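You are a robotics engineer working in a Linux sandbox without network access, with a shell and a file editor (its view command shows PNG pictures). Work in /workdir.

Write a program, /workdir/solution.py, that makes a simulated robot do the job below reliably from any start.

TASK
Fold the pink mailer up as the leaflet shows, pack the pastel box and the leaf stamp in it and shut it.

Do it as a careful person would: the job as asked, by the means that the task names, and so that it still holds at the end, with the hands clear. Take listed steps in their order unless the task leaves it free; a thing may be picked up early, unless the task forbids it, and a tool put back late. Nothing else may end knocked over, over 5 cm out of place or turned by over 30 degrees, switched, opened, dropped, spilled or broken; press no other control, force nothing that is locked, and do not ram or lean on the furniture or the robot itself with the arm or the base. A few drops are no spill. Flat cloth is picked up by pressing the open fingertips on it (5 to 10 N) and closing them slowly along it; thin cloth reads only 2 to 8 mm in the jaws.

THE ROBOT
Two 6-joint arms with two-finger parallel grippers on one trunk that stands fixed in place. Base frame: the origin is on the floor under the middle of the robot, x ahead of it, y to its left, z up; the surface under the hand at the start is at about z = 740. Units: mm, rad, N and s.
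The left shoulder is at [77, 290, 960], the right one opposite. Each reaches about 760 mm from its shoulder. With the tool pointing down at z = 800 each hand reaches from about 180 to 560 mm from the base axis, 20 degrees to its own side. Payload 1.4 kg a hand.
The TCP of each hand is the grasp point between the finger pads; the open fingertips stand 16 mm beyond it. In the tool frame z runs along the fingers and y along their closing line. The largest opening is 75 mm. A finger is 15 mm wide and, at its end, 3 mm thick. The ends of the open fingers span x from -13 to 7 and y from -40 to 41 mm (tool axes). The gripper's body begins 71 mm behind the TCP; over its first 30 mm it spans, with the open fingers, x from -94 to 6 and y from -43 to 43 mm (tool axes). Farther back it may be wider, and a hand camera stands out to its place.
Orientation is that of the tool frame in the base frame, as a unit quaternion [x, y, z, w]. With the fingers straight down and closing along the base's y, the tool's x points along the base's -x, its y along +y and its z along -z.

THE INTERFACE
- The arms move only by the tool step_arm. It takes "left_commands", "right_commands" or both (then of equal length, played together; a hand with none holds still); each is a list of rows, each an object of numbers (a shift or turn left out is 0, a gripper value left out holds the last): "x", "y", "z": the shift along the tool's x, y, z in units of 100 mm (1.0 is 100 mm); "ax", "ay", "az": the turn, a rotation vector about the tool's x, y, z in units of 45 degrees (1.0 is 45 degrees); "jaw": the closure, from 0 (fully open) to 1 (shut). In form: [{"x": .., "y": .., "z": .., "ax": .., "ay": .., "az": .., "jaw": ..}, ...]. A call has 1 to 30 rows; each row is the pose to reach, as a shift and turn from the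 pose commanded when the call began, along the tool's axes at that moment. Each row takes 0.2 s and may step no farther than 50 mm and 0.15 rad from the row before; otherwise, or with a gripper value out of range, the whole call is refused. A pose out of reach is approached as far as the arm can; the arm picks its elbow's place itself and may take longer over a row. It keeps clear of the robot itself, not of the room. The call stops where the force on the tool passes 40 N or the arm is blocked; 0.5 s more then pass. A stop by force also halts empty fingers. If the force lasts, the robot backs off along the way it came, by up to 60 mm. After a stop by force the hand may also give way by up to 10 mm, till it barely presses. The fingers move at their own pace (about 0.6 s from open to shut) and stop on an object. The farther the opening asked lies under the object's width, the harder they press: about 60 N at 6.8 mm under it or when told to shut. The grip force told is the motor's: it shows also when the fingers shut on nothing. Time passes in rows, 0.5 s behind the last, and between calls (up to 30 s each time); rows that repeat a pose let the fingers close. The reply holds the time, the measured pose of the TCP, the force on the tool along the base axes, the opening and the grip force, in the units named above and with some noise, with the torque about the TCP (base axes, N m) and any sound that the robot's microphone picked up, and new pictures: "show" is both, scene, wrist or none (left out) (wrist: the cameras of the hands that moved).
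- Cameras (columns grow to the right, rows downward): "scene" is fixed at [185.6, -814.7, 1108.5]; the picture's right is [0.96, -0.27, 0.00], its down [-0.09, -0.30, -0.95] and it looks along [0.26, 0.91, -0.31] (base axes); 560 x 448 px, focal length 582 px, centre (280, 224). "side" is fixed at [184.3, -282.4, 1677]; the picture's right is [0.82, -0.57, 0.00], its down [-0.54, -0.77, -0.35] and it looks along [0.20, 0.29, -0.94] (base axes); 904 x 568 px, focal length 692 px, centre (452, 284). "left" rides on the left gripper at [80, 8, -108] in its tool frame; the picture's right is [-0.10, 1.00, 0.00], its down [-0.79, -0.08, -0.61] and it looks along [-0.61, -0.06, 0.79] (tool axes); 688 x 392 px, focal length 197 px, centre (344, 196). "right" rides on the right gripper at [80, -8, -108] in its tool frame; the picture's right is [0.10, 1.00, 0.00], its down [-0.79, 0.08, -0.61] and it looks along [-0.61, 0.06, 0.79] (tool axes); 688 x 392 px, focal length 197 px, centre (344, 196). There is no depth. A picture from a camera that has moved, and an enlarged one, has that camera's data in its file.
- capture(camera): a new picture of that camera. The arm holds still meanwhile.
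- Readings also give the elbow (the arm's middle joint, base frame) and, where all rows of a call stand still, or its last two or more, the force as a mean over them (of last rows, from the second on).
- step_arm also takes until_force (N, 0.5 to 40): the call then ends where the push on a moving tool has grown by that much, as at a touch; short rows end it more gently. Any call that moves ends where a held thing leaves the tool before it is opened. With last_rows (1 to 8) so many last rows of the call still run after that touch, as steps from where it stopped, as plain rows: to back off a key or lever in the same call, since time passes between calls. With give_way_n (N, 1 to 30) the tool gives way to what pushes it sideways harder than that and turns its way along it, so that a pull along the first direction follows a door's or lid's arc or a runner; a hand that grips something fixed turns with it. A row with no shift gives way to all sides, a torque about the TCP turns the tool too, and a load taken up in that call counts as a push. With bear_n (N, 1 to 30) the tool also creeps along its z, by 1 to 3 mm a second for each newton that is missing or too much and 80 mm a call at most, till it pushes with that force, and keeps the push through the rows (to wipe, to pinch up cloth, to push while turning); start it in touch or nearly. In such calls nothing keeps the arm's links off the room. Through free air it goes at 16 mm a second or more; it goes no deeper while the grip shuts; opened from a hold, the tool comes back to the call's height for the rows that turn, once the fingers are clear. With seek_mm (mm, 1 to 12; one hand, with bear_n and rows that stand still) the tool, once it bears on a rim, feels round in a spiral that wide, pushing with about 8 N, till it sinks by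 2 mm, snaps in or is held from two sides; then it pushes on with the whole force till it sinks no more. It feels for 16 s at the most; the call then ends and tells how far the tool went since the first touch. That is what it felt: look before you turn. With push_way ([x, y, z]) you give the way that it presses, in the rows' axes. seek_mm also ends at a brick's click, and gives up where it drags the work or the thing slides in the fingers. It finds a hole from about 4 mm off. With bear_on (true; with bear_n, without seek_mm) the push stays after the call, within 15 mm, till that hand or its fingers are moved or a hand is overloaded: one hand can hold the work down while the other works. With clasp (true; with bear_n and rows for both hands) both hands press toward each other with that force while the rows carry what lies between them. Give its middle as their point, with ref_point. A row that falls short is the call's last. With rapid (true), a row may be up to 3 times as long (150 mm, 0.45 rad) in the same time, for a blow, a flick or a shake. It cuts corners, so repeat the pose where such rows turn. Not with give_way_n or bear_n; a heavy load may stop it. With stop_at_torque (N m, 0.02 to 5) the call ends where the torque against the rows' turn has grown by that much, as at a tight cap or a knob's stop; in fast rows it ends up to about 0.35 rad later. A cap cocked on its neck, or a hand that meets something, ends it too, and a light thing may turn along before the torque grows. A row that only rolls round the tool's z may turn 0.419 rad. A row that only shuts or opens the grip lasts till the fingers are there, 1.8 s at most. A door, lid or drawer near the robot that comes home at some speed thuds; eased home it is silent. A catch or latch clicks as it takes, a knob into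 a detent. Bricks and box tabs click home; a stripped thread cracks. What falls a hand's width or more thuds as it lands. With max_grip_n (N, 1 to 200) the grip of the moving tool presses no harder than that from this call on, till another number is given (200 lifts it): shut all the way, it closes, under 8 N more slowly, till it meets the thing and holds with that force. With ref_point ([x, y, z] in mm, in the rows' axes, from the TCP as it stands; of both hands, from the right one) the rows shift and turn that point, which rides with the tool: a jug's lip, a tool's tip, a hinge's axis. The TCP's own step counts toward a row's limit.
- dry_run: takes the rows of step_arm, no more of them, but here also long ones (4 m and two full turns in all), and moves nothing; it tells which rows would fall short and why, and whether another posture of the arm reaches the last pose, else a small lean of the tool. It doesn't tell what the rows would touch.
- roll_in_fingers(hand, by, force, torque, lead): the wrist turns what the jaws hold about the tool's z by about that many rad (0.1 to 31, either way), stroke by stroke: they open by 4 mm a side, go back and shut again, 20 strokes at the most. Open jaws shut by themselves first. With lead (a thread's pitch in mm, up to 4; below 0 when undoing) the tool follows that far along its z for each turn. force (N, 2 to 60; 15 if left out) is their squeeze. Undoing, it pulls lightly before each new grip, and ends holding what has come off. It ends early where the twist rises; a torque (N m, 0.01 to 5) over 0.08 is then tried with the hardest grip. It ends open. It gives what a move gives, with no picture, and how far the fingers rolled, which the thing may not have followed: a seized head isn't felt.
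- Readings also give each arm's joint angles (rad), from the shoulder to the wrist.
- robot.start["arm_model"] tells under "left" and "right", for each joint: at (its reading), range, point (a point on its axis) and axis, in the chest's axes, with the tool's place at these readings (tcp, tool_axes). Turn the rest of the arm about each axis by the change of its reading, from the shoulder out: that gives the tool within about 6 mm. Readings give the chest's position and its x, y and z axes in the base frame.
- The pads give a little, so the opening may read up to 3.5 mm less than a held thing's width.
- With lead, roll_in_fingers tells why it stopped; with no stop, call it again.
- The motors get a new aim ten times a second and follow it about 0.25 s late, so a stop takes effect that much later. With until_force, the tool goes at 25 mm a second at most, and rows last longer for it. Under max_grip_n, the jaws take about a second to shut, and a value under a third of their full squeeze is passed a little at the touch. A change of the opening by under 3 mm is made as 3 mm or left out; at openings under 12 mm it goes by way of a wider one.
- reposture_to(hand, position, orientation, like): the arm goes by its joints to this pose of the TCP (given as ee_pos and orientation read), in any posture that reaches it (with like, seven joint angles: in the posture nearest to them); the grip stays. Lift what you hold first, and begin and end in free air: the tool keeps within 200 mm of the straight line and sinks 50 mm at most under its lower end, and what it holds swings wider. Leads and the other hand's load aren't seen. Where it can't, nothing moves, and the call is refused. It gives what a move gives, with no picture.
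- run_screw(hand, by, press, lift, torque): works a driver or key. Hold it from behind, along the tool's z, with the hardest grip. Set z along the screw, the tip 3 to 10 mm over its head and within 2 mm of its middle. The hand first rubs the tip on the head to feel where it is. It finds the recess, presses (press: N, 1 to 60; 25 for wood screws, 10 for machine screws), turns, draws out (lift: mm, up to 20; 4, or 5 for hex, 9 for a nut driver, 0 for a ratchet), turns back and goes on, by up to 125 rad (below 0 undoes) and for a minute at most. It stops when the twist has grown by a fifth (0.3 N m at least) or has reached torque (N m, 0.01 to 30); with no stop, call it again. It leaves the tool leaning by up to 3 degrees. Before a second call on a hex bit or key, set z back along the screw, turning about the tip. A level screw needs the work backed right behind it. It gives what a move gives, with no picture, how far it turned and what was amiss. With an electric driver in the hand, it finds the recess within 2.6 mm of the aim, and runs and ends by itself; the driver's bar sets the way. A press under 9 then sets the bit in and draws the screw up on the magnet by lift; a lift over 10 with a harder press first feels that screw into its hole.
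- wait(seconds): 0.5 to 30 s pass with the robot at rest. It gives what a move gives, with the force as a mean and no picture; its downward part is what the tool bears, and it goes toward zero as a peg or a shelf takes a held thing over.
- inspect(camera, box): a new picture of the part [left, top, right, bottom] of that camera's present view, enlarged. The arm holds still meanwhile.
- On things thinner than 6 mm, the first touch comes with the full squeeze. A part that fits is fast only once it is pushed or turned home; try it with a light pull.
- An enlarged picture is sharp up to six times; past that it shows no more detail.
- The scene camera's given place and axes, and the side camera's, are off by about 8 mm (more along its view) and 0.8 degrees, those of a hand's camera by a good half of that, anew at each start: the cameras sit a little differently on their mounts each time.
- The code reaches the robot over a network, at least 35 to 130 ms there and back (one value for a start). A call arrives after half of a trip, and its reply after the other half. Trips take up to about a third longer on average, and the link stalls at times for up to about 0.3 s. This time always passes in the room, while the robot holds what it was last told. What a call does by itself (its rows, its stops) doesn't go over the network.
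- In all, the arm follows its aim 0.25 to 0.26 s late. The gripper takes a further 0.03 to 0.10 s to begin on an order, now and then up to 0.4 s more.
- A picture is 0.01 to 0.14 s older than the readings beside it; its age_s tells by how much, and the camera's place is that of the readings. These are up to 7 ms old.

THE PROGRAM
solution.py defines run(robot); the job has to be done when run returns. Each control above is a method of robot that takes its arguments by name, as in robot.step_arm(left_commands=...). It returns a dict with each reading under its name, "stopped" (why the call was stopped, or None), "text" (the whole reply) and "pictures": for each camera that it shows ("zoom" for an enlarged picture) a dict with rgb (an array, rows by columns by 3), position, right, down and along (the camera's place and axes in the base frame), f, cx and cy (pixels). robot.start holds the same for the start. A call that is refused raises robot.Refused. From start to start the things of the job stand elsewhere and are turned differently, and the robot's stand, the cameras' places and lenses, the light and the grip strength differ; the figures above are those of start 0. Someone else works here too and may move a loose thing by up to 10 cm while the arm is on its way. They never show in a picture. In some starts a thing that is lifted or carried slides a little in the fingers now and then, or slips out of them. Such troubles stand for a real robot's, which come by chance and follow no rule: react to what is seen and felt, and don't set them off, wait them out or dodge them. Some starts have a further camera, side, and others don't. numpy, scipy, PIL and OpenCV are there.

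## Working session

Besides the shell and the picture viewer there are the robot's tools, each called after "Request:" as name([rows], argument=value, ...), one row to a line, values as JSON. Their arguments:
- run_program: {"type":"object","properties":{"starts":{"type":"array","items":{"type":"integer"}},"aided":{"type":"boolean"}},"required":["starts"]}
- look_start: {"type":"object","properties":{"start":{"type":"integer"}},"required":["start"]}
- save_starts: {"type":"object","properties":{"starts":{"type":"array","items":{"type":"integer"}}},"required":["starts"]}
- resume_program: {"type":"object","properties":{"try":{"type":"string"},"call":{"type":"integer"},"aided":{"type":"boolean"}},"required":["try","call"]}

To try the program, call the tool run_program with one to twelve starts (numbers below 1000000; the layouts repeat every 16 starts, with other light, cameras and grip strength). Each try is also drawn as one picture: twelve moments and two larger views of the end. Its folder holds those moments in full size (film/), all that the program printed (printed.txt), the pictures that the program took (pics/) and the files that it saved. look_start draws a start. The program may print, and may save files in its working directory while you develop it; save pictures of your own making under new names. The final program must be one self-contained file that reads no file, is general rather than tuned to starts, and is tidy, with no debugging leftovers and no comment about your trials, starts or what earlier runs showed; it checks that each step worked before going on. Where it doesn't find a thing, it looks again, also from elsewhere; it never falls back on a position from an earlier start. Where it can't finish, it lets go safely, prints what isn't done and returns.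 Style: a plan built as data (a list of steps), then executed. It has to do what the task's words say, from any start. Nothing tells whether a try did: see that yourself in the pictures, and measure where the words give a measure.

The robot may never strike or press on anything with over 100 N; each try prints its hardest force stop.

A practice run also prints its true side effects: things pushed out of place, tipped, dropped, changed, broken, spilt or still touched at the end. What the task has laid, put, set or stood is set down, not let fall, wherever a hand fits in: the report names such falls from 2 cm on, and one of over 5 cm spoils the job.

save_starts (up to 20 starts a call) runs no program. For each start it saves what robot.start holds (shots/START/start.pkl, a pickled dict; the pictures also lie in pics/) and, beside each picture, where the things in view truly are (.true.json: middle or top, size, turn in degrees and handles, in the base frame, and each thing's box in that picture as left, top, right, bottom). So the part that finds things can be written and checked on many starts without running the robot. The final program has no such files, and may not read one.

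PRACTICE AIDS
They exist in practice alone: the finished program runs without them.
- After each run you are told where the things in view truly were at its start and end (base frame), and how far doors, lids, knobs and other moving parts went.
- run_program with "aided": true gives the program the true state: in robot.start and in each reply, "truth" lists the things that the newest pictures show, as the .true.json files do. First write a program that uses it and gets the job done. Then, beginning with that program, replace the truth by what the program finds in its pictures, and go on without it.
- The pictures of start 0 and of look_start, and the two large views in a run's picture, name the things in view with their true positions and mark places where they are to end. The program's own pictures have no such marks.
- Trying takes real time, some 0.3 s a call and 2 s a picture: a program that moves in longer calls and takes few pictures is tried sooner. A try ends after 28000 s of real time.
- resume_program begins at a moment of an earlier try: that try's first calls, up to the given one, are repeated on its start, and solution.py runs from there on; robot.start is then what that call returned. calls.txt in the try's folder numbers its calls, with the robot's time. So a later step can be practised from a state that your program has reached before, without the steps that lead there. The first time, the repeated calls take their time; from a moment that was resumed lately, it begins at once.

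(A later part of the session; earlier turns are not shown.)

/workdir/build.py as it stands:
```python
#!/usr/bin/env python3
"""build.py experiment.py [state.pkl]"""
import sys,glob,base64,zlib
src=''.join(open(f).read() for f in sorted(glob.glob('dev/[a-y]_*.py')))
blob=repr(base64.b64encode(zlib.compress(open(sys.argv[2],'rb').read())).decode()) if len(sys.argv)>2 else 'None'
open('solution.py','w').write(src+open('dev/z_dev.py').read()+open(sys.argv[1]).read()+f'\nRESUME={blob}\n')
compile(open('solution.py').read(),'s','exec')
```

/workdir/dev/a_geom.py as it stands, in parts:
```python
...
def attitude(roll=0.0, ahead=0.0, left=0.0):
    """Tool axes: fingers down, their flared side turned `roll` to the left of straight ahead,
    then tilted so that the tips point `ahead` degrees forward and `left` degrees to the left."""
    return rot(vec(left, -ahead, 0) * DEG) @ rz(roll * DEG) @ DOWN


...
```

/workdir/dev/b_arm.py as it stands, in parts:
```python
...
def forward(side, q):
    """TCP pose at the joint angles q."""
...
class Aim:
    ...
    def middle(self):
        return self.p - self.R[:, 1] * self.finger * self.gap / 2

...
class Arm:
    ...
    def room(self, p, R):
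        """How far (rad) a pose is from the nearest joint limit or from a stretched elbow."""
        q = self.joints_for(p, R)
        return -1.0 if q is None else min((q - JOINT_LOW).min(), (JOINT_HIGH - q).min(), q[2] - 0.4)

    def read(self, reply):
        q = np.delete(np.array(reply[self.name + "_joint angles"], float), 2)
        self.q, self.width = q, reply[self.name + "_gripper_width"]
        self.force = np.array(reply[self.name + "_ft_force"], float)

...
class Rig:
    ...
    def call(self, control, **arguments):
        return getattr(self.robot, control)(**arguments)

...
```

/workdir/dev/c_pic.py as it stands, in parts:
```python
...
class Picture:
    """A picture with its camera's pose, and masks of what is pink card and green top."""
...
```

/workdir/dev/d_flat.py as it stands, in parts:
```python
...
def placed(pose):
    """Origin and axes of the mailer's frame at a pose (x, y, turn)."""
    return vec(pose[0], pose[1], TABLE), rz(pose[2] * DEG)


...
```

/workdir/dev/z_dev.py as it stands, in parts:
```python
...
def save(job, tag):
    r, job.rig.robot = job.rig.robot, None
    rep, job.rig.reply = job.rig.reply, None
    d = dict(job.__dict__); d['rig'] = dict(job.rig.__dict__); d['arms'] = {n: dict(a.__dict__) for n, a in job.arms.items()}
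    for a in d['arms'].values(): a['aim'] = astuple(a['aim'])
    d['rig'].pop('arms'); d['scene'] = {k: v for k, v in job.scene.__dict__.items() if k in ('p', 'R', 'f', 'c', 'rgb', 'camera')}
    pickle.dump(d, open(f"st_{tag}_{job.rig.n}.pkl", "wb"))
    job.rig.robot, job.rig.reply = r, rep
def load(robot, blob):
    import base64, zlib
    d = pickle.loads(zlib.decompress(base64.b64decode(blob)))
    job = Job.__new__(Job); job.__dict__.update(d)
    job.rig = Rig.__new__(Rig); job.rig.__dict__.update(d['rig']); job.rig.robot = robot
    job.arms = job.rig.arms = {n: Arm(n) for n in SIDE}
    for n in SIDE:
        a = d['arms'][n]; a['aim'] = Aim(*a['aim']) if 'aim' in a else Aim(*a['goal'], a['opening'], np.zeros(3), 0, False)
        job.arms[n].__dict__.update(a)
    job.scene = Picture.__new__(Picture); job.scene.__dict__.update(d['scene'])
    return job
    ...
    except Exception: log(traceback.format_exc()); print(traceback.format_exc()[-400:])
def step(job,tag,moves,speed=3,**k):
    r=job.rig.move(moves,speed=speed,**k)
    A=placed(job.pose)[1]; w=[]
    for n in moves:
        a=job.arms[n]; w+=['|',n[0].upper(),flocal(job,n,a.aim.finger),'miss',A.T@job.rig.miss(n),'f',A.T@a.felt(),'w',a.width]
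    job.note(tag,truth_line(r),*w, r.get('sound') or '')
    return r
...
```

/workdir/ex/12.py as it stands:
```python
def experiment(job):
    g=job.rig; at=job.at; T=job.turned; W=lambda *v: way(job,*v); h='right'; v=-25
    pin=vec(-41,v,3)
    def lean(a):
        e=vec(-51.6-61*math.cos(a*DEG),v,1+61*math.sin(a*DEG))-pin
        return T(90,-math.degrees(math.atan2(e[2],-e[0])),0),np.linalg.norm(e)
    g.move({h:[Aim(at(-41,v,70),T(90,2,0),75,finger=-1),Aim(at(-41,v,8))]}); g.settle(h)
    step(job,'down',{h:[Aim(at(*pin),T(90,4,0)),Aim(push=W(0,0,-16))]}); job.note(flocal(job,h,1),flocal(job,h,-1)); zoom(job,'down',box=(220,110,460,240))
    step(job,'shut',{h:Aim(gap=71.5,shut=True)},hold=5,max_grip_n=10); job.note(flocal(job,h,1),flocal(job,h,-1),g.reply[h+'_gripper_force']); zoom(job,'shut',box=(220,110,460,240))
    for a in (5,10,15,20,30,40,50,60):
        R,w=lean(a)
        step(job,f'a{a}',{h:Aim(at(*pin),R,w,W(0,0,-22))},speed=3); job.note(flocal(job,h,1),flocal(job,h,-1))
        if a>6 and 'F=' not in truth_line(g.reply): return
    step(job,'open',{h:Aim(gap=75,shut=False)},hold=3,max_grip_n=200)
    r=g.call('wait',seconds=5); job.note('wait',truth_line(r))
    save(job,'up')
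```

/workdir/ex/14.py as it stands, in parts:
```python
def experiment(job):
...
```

```bash
cd /workdir
cat > dev/e_model.py <<'EOF'

# ----------------------------------------------------------------------------------------------
# The mailer as hinged panels
# ----------------------------------------------------------------------------------------------
def mirrored(half):
    return half + [(u, -v) for u, v in half[::-1]]


def list_panels():
    """Name: (parent, a point of the hinge, the way out from it, outline), all as on the flat blank."""
    panels = {
        "floor": (None, (0, 0), (1, 0), mirrored([(-51.6, 88.3), (51.6, 88.3)])),
        "front": ("floor", (-51.6, 0), (-1, 0), mirrored(
            [(-102, 2.5), (-107.2, 9.5), (-112.5, 11), (-112.5, 85.6), (-51.6, 85.6)])),
        "back": ("floor", (51.6, 0), (1, 0), mirrored([(51.6, 85.6), (112.4, 85.6)])),
        "lid": ("back", (112.4, 0), (1, 0), mirrored([(112.4, 78), (212.2, 78)])),
        "tuck": ("lid", (212.2, 0), (1, 0), mirrored(
            [(212.2, 73), (245, 73), (253.5, 71.3), (260.7, 66.5), (265.5, 59.4), (267.2, 51)]))}
    ear = [(54.8, 85), (54.8, 130), (58, 133), (95, 133), (109, 108), (110.7, 85)]
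    for hand, s in SIDE.items():
        for name, parent, v, outline in (
                ("front ear", "front", 85, [(-u, v) for u, v in ear]),
                ("back ear", "back", 85, ear),
                ("wing", "lid", 77, [(115, 77), (116.5, 88), (122, 100), (131, 110), (143, 120),
                                     (157.5, 129.5), (188, 129.5), (206, 77)]),
                ("outer wall", "floor", 88.3, [(-53, 88.3), (-53, 149.3), (53, 149.3), (53, 88.3)]),
                ("wall top", hand + " outer wall", 149.3, [(-49, 149.3), (-49, 156.1), (49, 156.1), (49, 149.3)]),
                ("inner wall", hand + " wall top", 156.1, [(-49, 156.1), (-46, 215.7), (-9.5, 215.7), (-8, 218.5),
                                                           (8, 218.5), (9.5, 215.7), (46, 215.7), (49, 156.1)])):
            panels[f"{hand} {name}"] = (parent, (np.mean(outline, 0)[0], s * v), (0, s),
                                        [(u, s * v) for u, v in outline])
    return panels


PANELS = list_panels()


class Mailer:
    """Where the mailer stands (x, y, turn) and how far each panel is folded."""

    def __init__(self, pose, folds=None):
        self.pose = np.array(pose, float)
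        self.folds = {name: 0.0 for name in PANELS if name != "floor"} | (folds or {})
        self.origin, self.axes = placed(self.pose)

    def folded(self, folds):
        return Mailer(self.pose, self.folds | folds)

    def frame(self, name):
        """Shift and turn that take a point of the flat blank to where its panel has it now."""
        parent, hinge, out, _ = PANELS[name]
        if parent is None:
            return self.origin, self.axes
        shift, axes = self.frame(parent)
        pivot, turn = vec(*hinge, CARD / 2), rot(vec(out[1], -out[0], 0) * self.folds[name] * DEG)
        return shift + axes @ (pivot - turn @ pivot), axes @ turn

    def at(self, u, v, z, panel="floor"):
        shift, axes = self.frame(panel)
        return shift + axes @ vec(u, v, z)

    def way(self, u, v, z, panel="floor"):
        return self.frame(panel)[1] @ vec(u, v, z)

    def turned(self, roll=0.0, ahead=0.0, left=0.0):
        return self.axes @ attitude(roll, ahead, left)

EOF
cat > tools/shape.py <<'EOF'
import numpy as np
Dd=[0,9,21,30,39,48,56,62,78]; XM=[-5,-13,-23,-32,-41,-54,-72,-94,-94]
def hand_points(gap):
    P=[]
    for d in list(range(0,30,3))+list(range(30,88,6)):
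        xm=np.interp(d,Dd,XM); t=np.interp(d,[0,15,30,45,60,78],[2.5,5,9.5,16,21,24])
        for x in np.linspace(xm,6,max(3,int((6-xm)/7))):
            tt=t*np.interp(x,[-94,-10],[0.55,1])
            for s in (-1,1): P+=[(x,s*gap/2,-d),(x,s*(gap/2+tt),-d)]
    for d in (87,102):
        P+=[(x,y,-d) for x in np.linspace(-94,6,11) for y in np.linspace(-43,43,9)]
    P+=[(x,y,-122) for x in (-92,-75) for y in (-30,0,30)]
    P+=[(-44+29*np.cos(a),29*np.sin(a),-d) for a in np.arange(12)*np.pi/6 for d in range(110,200,15)]
    P+=[(x,0,-138) for x in range(-10,80,8)]+[(86+x,y,-137+z) for x,z in ((14,0),(-14,0),(0,14),(0,-14)) for y in (-18,0,18)]
    return np.array(P,float)
def arm_balls(M,side,q):
    """centres and radii"""
    T=M.rz(-side*q[0]); b=np.array([60,300*side,960.]); s=np.array([20,0,0.]); e=s+M.ry(q[1])@[0,0,264]; w=e+M.ry(q[1]+q[2])@[-60,0,245]
    c=w+M.ry(q[1]+q[2]+q[3])@[0,0,73.5]; e2=e+M.ry(q[1]+q[2])@[-60,0,40]
    C=[c,(c+w)/2,w]+[e2+(w-e2)*t for t in (0.2,.4,.6,.8)]
    return b+np.array(C)@T.T, np.array([45,45,42,35,35,35,35.])
def beam(P):
    d=np.c_[np.maximum(P[:,0]-150,0),np.maximum(np.maximum(P[:,2]-895,840-P[:,2]),0)]
    return np.hypot(*d.T)
def panel_gap(M,m,P,skip=()):
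    """least distance from points to each panel"""
    import cv2
    out={}
    for n,(par,h,o,poly) in M.PANELS.items():
        if n in skip: continue
        t,A=m.frame(n); Q=(P-t)@A; poly=np.array(poly); a=poly; b=np.roll(poly,-1,0); ab=b-a
        w=Q[:,None,:2]-a; tt=np.clip((w*ab).sum(-1)/((ab*ab).sum(-1)+1e-9),0,1); d=np.linalg.norm(w-tt[...,None]*ab,axis=-1).min(1)
        ins=(((a[:,1]>Q[:,None,1])!=(b[:,1]>Q[:,None,1]))&(Q[:,None,0]<a[:,0]+ab[:,0]*(Q[:,None,1]-a[:,1])/(ab[:,1]+1e-12))).sum(1)%2==1
        d[ins]=0; D=np.hypot(d,np.abs(Q[:,2]-1.5))-1.5; k=D.argmin(); out[n]=(D[k],k)
    return out
EOF
cat > tools/dry.py <<'EOF'
"""Runs solution.py (with RESUME state) on a kinematic mock; prints clearances per tagged step. args: -v"""
import os,sys,numpy as np
sys.path.append('/workdir/tools'); from shape import *
from scipy.spatial import cKDTree
os.makedirs('/tmp/dry',exist_ok=True); src=open('/workdir/solution.py').read(); os.chdir('/tmp/dry')
import types; M=types.ModuleType('sol'); sys.modules['sol']=M; exec(src,M.__dict__)
class Mock:
    start=None
    def __init__(s): s.job=None
    def reply(s,**k):
        r=dict(stopped=None,text='',truth=[])
        for n,a in s.job.arms.items():
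            r[n+'_joint angles']=np.insert(a.wanted+a.way*M.PLAY,2,0); r[n+'_gripper_width']=a.aim.gap; r[n+'_ft_force']=-a.aim.push; r[n+'_gripper_force']=0
        r.update(k); return r
    def step_arm(s,**k): return s.reply()
    reposture_to=wait=dry_run=step_arm
    def pic(s,c):
        a=s.job.arms.get(c)
        if a: p,R=M.forward(a.side,a.wanted); p,R=p+R@M.LENS[c][0],R@M.LENS[c][1]
        else: p,R=s.job.scene.p,s.job.scene.R
        return dict(rgb=np.zeros((392,688,3),np.uint8),position=p,right=R[:,0],down=R[:,1],along=R[:,2],f=197,cx=344,cy=196)
    def capture(s,camera): return s.reply(pictures={camera:s.pic(camera)})
    def inspect(s,camera,box): return s.reply(pictures={'zoom':s.pic(camera)})
m=Mock(); job=M.load(m,M.RESUME); m.job=job; M.DRY=True
REC={n:[] for n in M.SIDE}; cmd=M.Arm.command; mv=M.Rig.move; V='-v' in sys.argv
def command(a,aim):
    r=cmd(a,aim); REC[a.name].append((aim,a.wanted)); return r
M.Arm.command=command
def geo(n,aim,q):
    H=hand_points(aim.gap); return H,aim.middle()+H@aim.R.T,*arm_balls(M,M.SIDE[n],q)
def move(g,paths,*a,**k):
    for n in REC: REC[n].clear()
    r=mv(g,paths,*a,**k); N=max(map(len,REC.values())); hh=bm=tb=999; room=(9,)
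    for i in sorted(set(range(0,N,2))|{N-1}):
        G={}
        for n in REC:
            aim,q=REC[n][i] if REC[n] else (g.arms[n].aim,g.arms[n].wanted); G[n]=H,P,C,R=geo(n,aim,q)
            if REC[n]:
                bm=min(bm,beam(P).min(),(beam(C)-R)[:3].min()); tb=min(tb,P[H[:,2]<-25,2].min()-740,(C[:,2]-R).min()-740)
                mg=np.minimum(q-M.JOINT_LOW,M.JOINT_HIGH-q); mg[2]=min(mg[2],q[2]-.4); room=min(room,(round(mg.min(),2),n[0]+str(mg.argmin()+1)))
        (_,P,C,R),(_,P2,C2,R2)=G.values(); t,t2=cKDTree(P),cKDTree(P2)
        hh=min(hh,t.query(P2)[0].min(),(t.query(C2)[0]-R2).min(),(t2.query(C)[0]-R).min(),(np.linalg.norm(C[:,None]-C2,axis=-1)-R[:,None]-R2).min())
    near=''
    if hasattr(job,'box'):
        for n in paths:
            H,P,C,R=G[n]; far=H[:,2]<-20; pg=panel_gap(M,job.box,P[far]); near+=' '.join(f'{n[0]}:{p}={d:.0f}@{H[far][k].round()}' for p,(d,k) in pg.items() if d<5)
    if V or hh<30 or bm<15 or tb<10 or room[0]<0.05 or near:
        print(f"{g.n} {getattr(job,'tag','')}: room {float(room[0])} {room[1]} hands {hh:.0f} beam {bm:.0f} table {tb:.0f} {near}")
    return r
M.Rig.move=move
try: M.experiment(job); print('dry ok',job.rig.n)
except Exception:
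    import traceback; print(traceback.format_exc()[-500:]); print(getattr(job,'tag','')); sys.exit(1)
EOF
python3 - <<'EOF'
s=open('dev/z_dev.py').read()
s=s.replace("def step(job,tag,moves,speed=3,**k):\n","def step(job,tag,moves,speed=3,**k):\n    job.tag=tag\n")
s=s.replace("d['rig'].pop('arms');","d.pop('box',None); d['boxs']=(job.box.pose,job.box.folds) if hasattr(job,'box') else None\n    d['rig'].pop('arms');")
s=s.replace("    job.scene = Picture.__new__","    if d.get('boxs'): job.box=Mailer(*d['boxs'])\n    job.scene = Picture.__new__")
s+='''
def sync(job,r=None):
    """aided: take the mailer's state from the truth (kept in the arms' calibrated frame)"""
    r=r or job.rig.reply or job.rig.call('wait',seconds=0.5)
    if not hasattr(job,'box'): job.box=Mailer(job.pose)
    T={t['name']:t for t in r.get('truth') or []}
    if 'pink mailer' not in T: return job.box
    t=T['pink mailer']; true=vec(*t['centre'][:2],t['yaw']+90)
    piv={k:vec(*T['pink mailer '+k]['pivot'][:2]) for k in ('left inner wall','right inner wall') if 'pink mailer '+k in T}
    folds={n[12:].replace('lid wing','wing').replace(' flap','').replace('front wall','front').replace('back wall','back'):t['now'] for n,t in T.items() if 'now' in t}
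    job.pose=true+vec(-2.2,1.7,0.3); job.box=Mailer(job.pose,job.box.folds|folds)
    return job.box
'''
open('dev/z_dev.py','w').write(s)
EOF
./build.py ex/14.py runs/009_start3/st_cal_53.pkl; python3 tools/dry.py
```

```text
65 low: room 0.71 r3 hands 60 beam -0 table 21 
66 in: room 0.72 r3 hands 52 beam 3 table 21 
68 a60: room 0.77 r3 hands 4 beam 37 table 40 
69 back: room 0.73 r3 hands 10 beam 17 table 25 
70 a90: room 0.75 r3 hands -10 beam 25 table 30 
71 back: room 0.75 r3 hands 1 beam 29 table 37 
72 a110: room 0.74 r4 hands -16 beam 39 table 41 
74 back: room 0.75 r4 hands -14 beam 39 table 46 
dry ok 75
```

```bash
cd /workdir && ls && wc -l dev/*.py tools/*.py && cat dev/a_geom.py dev/b_arm.py
```

```text
build.py
dev
ex
old
pics
runs
shots
solution.py
start0
tools
v
   60 dev/a_geom.py
  283 dev/b_arm.py
   91 dev/c_pic.py
  140 dev/d_flat.py
   67 dev/e_model.py
  111 dev/h_job.py
  115 dev/z_dev.py
   35 tools/carve.py
   53 tools/dry.py
   19 tools/geo.py
    3 tools/lib.py
   16 tools/mont.py
   12 tools/rect.py
   35 tools/shape.py
    8 tools/show.py
   11 tools/summ.py
 1059 total
import math
from dataclasses import astuple, dataclass

import cv2
import numpy as np
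from scipy.optimize import least_squares
from scipy.spatial.transform import Rotation

# ----------------------------------------------------------------------------------------------
# Geometry (mm; angles in degrees unless they are joint angles)
# ----------------------------------------------------------------------------------------------
DEG = math.pi / 180
TABLE = 740.0
DOWN = np.diag([-1.0, 1.0, -1.0])
SIDE = {"left": 1, "right": -1}
HAND = {1: "left", -1: "right"}


def vec(*values):
    return np.array(values, float)


def unit(v):
    return v / (np.linalg.norm(v, axis=-1, keepdims=True) + 1e-12)


def rot(v):
    """Rotation matrix of a rotation vector (rad)."""
    return cv2.Rodrigues(np.asarray(v, float))[0]


def rotvec(R):
    return Rotation.from_matrix(R).as_rotvec()


def rx(a):
    c, s = math.cos(a), math.sin(a)
    return np.array([[1, 0, 0], [0, c, -s], [0, s, c]])


def ry(a):
    c, s = math.cos(a), math.sin(a)
    return np.array([[c, 0, s], [0, 1, 0], [-s, 0, c]])


def rz(a):
    c, s = math.cos(a), math.sin(a)
    return np.array([[c, -s, 0], [s, c, 0], [0, 0, 1]])


def attitude(roll=0.0, ahead=0.0, left=0.0):
    """Tool axes: fingers down, their flared side turned `roll` to the left of straight ahead,
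    then tilted so that the tips point `ahead` degrees forward and `left` degrees to the left."""
    return rot(vec(left, -ahead, 0) * DEG) @ rz(roll * DEG) @ DOWN


class Trouble(Exception):
    """A step cannot be finished."""


# ----------------------------------------------------------------------------------------------
# Arms
# ----------------------------------------------------------------------------------------------
WRIST_TO_TCP = vec(44, 0, 166.8)
TCP_TO_TIP = vec(-1, 0, 16)
TIP_CORNER = vec(5.2, 0, 15.7)      # the corner of the shut fingers that their camera sees
JOINT_LOW = vec(-2.58, -1.53, 0.05, -1.535, 0.04, -2.055)
JOINT_HIGH = vec(3.0, 2.05, 3.05, 1.535, 3.1, 2.055)
PLAY = vec(0.2, 0.08, 0.08, 0.05, 0.1, 0.07) * DEG
FRICTION = vec(0.3, 0.95, 0.8, 0.55, 0.55, 0.5) * DEG
STIFFNESS = vec(80, 80, 80, 11, 10, 10)     # N m per rad
LENS = {"left": (vec(79.8, 7.8, -108.3), rot([-0.49557, -0.54752, 1.6019])),
        "right": (vec(79.8, -7.8, -108.3), rot([-0.53341, -0.48375, 1.41611]))}


def forward(side, q):
    """TCP pose at the joint angles q."""
    turn, pitch = rz(-side * q[0]), ry(q[1] + q[2] + q[3])
    wrist = rx(-side * (q[4] - math.pi / 2)) @ rz(-side * q[5])
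    p = (vec(20, 0, 0) + ry(q[1]) @ vec(0, 0, 264) + ry(q[1] + q[2]) @ vec(-60, 0, 245)
         + pitch @ (vec(0, 0, 73.5) + wrist @ WRIST_TO_TCP))
    return vec(60, 300 * side, 960) + turn @ p, turn @ pitch @ wrist


def inverse(side, p, R):
    """Joint angles of a TCP pose, or None beyond the arm's length."""
    w = p - R @ WRIST_TO_TCP - vec(60, 300 * side, 960)
    heading = math.atan2(w[1], w[0])
    M = rz(-heading) @ R
    pitch = math.atan2(M[0, 2], M[2, 2]) % (2 * math.pi)
    r, z = math.hypot(w[0], w[1]) - 20 - 73.5 * math.sin(pitch), w[2] - 73.5 * math.cos(pitch)
    fore = math.hypot(60, 245)
    c = (r * r + z * z - 264 ** 2 - fore ** 2) / (2 * 264 * fore)
    if abs(c) > 1:
        return None
    bend = math.acos(c)
    shoulder = math.atan2(r, z) - math.atan2(fore * math.sin(bend), 264 + fore * c)
    elbow = bend + math.atan2(60, 245)
    return vec(-side * heading, shoulder, elbow, pitch - shoulder - elbow,
               math.pi / 2 + side * math.asin(np.clip(M[1, 2], -1, 1)),
               -side * math.atan2(M[1, 0], M[1, 1]))


def strain(side, q, point, force):
    """How far the joints must be commanded beyond q for a point of the tool to push with `force`."""
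    def place(q):
        p, R = forward(side, q)
        return p + R @ point
    if not force.any():
        return np.zeros(6)
    return np.array([(place(q + 1e-3 * e) - place(q)) @ force for e in np.eye(6)]) / STIFFNESS


def tip_depth(R, opening=0.0):
    """How far the lowest point of the fingertips lies under their middle."""
    return 5.0 * abs(R[2, 0]) + (1.5 + opening / 2) * abs(R[2, 1]) + 1 - abs(R[2, 2])


def sag(q):
    """How much gravity loads each joint, as a share of the shoulder's full load."""
    upper, fore, hand = math.sin(q[1]), math.sin(q[1] + q[2] - 0.24), math.sin(q[1] + q[2] + q[3])
    return vec(0, 0.8 * upper + 0.45 * fore + 0.12 * hand, 0.45 * fore + 0.12 * hand, 0.24 * hand, 0, 0)


@dataclass
class Aim:
    """A waypoint of a hand. What is left out stays as it was."""
    p: np.ndarray = None        # the end of the working finger's pad
    R: np.ndarray = None
    gap: float = None           # between the pads
    push: np.ndarray = None     # N, at p
    finger: float = None        # which one works: -1 or 1 along the tool's y, 0 for their middle
    shut: bool = None           # the jaws squeeze what keeps them `gap` apart

    def after(self, last):
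        aim = Aim(*(old if new is None else new for old, new in zip(astuple(last), astuple(self))))
        if self.p is None:
            aim.p = last.p + last.R[:, 1] * (aim.finger - last.finger) * last.gap / 2
        return aim

    def middle(self):
        return self.p - self.R[:, 1] * self.finger * self.gap / 2

    def towards(self, other, t):
        """The aim a share t of the way to another one."""
        start = Aim(finger=other.finger).after(self)
        p, gap, push, finger = (a + t * (b - a) for a, b in (
            (start.p, other.p), (self.gap, other.gap), (self.push, other.push), (self.finger, other.finger)))
        R = self.R @ rot(t * rotvec(self.R.T @ other.R))
        return Aim(p + R[:, 1] * (finger - other.finger) * gap / 2, R, gap, push, finger, other.shut)


class Arm:
    """One arm. Poses are those of the middle of the fingertips, as they truly stand.

    `errors` holds what the readings leave out: joint offsets (6), the shift (3) and tilt (2) of
    the arm's foot, the shift (3) and turn (3) of the camera on its mount, and the joints' sag."""

    SPREAD = np.r_[[3.0] * 6, 8, 8, 4, 0.4, 0.4, [4.0] * 3, [0.5] * 3, 0.6]

    def __init__(self, name):
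        self.name, self.side = name, SIDE[name]
        self.errors = np.zeros(18)
        self.friction = FRICTION.copy()
        self.droop = np.zeros(6)
        self.way = np.zeros(6)       # the way each joint last moved, -1 to 1
        self.trim = np.zeros(6)      # extra joint command found by settling
        self.q = self.sent = self.aim = self.wanted = None

    def foot(self, errors):
        tilt = rot(vec(errors[9], errors[10], 0) * DEG)
        base = vec(60, 300 * self.side, 919)
        return base - tilt @ base + errors[6:9], tilt

    def tip_at(self, q, way, errors):
        p, R = forward(self.side, q + (errors[:6] + errors[17] * sag(q)) * DEG - PLAY * way)
        shift, tilt = self.foot(errors)
        return shift + tilt @ (p + R @ TCP_TO_TIP), tilt @ R

    def lens_at(self, q, way, errors):
        p, R = self.tip_at(q, way, errors)
        place, axes = LENS[self.name]
        return p + R @ (place - TCP_TO_TIP + errors[11:14]), R @ rot(errors[14:17] * DEG) @ axes

    def tip(self):
        return self.tip_at(self.q, self.way, self.errors)

    def joints_for(self, p, R):
        shift, tilt = self.foot(self.errors)
        q = inverse(self.side, tilt.T @ (p - R @ TCP_TO_TIP - shift), tilt.T @ R)
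        if q is None:
            return None
        q = q - self.errors[:6] * DEG
        return q - self.errors[17] * sag(q) * DEG

    def room(self, p, R):
        """How far (rad) a pose is from the nearest joint limit or from a stretched elbow."""
        q = self.joints_for(p, R)
        return -1.0 if q is None else min((q - JOINT_LOW).min(), (JOINT_HIGH - q).min(), q[2] - 0.4)

    def read(self, reply):
        q = np.delete(np.array(reply[self.name + "_joint angles"], float), 2)
        self.q, self.width = q, reply[self.name + "_gripper_width"]
        self.force = np.array(reply[self.name + "_ft_force"], float)

    def command(self, aim):
        """The row to send for an aim: it leads each joint by its friction and by the push."""
        if self.room(aim.middle(), aim.R) < -0.1:
            raise Trouble(f"the {self.name} hand cannot reach {np.round(aim.p)}")
        q = self.joints_for(aim.middle(), aim.R)
        step = (q - self.wanted) / (0.12 * DEG)
        way = np.clip(self.way + step, -1, 1)
        self.trim *= np.exp(-np.abs(step) / 30) * (np.abs(way - self.way) < 0.5)
        self.way, self.wanted, self.aim = way, q, aim
        return self.lead()

    def lead(self):
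        aim = self.aim
        q = (self.wanted + self.way * (self.friction + PLAY) + self.droop + self.trim
             + strain(self.side, self.wanted, TCP_TO_TIP + vec(0, aim.finger * aim.gap / 2, 0), aim.push))
        return *forward(self.side, np.clip(q, JOINT_LOW, JOINT_HIGH)), 0.0 if aim.shut else aim.gap

    def lag(self):
        return self.wanted + self.way * PLAY - self.q

    def felt(self):
        """The force that the working finger exerts, from how far the joints are held back."""
        point = TCP_TO_TIP + vec(0, self.aim.finger * self.aim.gap / 2, 0)
        give = np.array([strain(self.side, self.q, point, e) for e in np.eye(3)]).T
        return self.aim.push + np.linalg.lstsq(give / FRICTION[:, None],
                                               (self.lag() + self.trim) / FRICTION, rcond=None)[0]

    def learn_friction(self, ways, lags):
        """Correct the lead from how far the joints lagged after moves in free air."""
        for j in range(6):
            A = np.c_[ways[:, j], np.ones(len(ways))]
            more, bias = np.linalg.solve(A.T @ A + np.eye(2), A.T @ lags[:, j])
            self.friction[j] += more
            self.droop[j] += bias

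    def recentre(self):
        """After new errors: the same joint angles now mean another pose."""
        self.aim = Aim(*self.tip_at(self.wanted, np.zeros(6), self.errors), finger=0).after(self.aim)


class Rig:
    """Both arms and the cameras."""

    def __init__(self, robot):
        self.robot = robot
        self.arms = {name: Arm(name) for name in SIDE}
        self.heard = ""
        self.take(robot.start)
        for arm in self.arms.values():
            arm.aim = Aim(*arm.tip(), arm.width, np.zeros(3), 0, False)

    def call(self, control, **arguments):
        return getattr(self.robot, control)(**arguments)

    def take(self, reply):
        self.reply = reply
        self.heard += str(reply.get("sound") or "")
        for arm in self.arms.values():
            arm.read(reply)
        return reply

    def anchor(self, name, aim=None):
        """Go to an aim by the joints, which also makes the commanded pose known."""
        arm = self.arms[name]
        arm.aim = (aim or Aim(*arm.tip(), push=np.zeros(3), finger=0)).after(arm.aim)
        arm.wanted = arm.joints_for(arm.aim.middle(), arm.aim.R)
        arm.way, arm.trim = np.zeros(6), np.zeros(6)
        arm.sent = p, R = arm.lead()[:2]
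        self.take(self.call("reposture_to", hand=name, position=p.tolist(),
                            orientation=Rotation.from_matrix(R).as_quat().tolist(),
                            like=np.insert(arm.wanted, 2, 0.0).tolist()))

    def move(self, paths, speed=30.0, hold=0, **options):
        """Run each hand through its aims, at `speed` mm a row. Two hands pass theirs together."""
        paths = {n: p if isinstance(p, list) else [p] for n, p in paths.items()}
        rows = {n: [] for n in paths}
        legs = max(len(p) for p in paths.values())
        for leg in range(legs):
            ends = {n: (self.arms[n].aim, (p[leg] if leg < len(p) else Aim()).after(self.arms[n].aim))
                    for n, p in paths.items()}
            count = math.ceil(max(max(np.linalg.norm(b.middle() - a.middle()) / speed,
                                      np.linalg.norm(rotvec(a.R.T @ b.R)) / min(0.1, speed * 0.012),
                                      np.linalg.norm(b.push - a.push) / 4, 1) for a, b in ends.values()))
            shares = list(np.arange(1, count + 1) / count)
            if leg == legs - 1 and speed > 12:
                shares[-1:] = [1 - 0.45 / count, 1 - 0.15 / count, 1.0]
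            for n, (a, b) in ends.items():
                rows[n] += [self.arms[n].command(a.towards(b, t)) for t in shares]
        return self.play({n: r + r[-1:] * hold for n, r in rows.items()}, **options)

    def play(self, rows, **options):
        """Send commanded TCP poses, halving steps that are too long for one row."""
        k, last = 0, {n: self.arms[n].sent for n in rows}
        while k < len(next(iter(rows.values()))):
            turns = {n: rotvec(last[n][1].T @ rows[n][k][1]) for n in rows}
            if any(np.linalg.norm(rows[n][k][0] - last[n][0]) > 48
                   or np.linalg.norm(turns[n]) > 0.145 for n in rows):
                for n in rows:
                    rows[n].insert(k, ((last[n][0] + rows[n][k][0]) / 2,
                                       last[n][1] @ rot(turns[n] / 2), rows[n][k][2]))
            else:
                last, k = {n: rows[n][k] for n in rows}, k + 1
        size = math.ceil(k / math.ceil(k / 30))
        for first in range(0, k, size):
            commands = {}
            for n in rows:
                (p0, R0), part = self.arms[n].sent, rows[n][first:first + size]
                commands[n + "_commands"] = [
                    dict(zip(("x", "y", "z", "ax", "ay", "az", "jaw"),
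                             map(float, (*(R0.T @ (p - p0) / 100), *(rotvec(R0.T @ R) / (45 * DEG)),
                                         np.clip(1 - opening / 75, 0, 1)))))
                    for p, R, opening in part]
                self.arms[n].sent = part[-1][:2]
            reply = self.take(self.call("step_arm", **commands, **options))
            if reply["stopped"] or "out of reach" in reply["text"]:
                raise Trouble(reply["stopped"] or "a pose is out of reach")
        return self.reply

    def miss(self, name):
        arm = self.arms[name]
        return arm.tip()[0] - arm.aim.middle()

    def settle(self, *names, within=0.8):
        """In free air, take out what is left between the wanted and the measured joint angles."""
        for _ in range(4):
            late = [self.arms[n] for n in names if np.linalg.norm(self.miss(n)) > within]
            if not late:
                return
            for arm in late:
                lag = arm.lag()
                off = np.abs(lag) > 0.07 * DEG
                back = off & (lag * arm.way < 0)
                arm.trim = np.where(back, -np.sign(lag) * 0.15 * arm.friction,
                                    arm.trim + off * np.clip(lag, -DEG, DEG))
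                arm.way = np.where(back, np.sign(lag), arm.way)
            self.play({arm.name: [arm.lead()] for arm in late})
```

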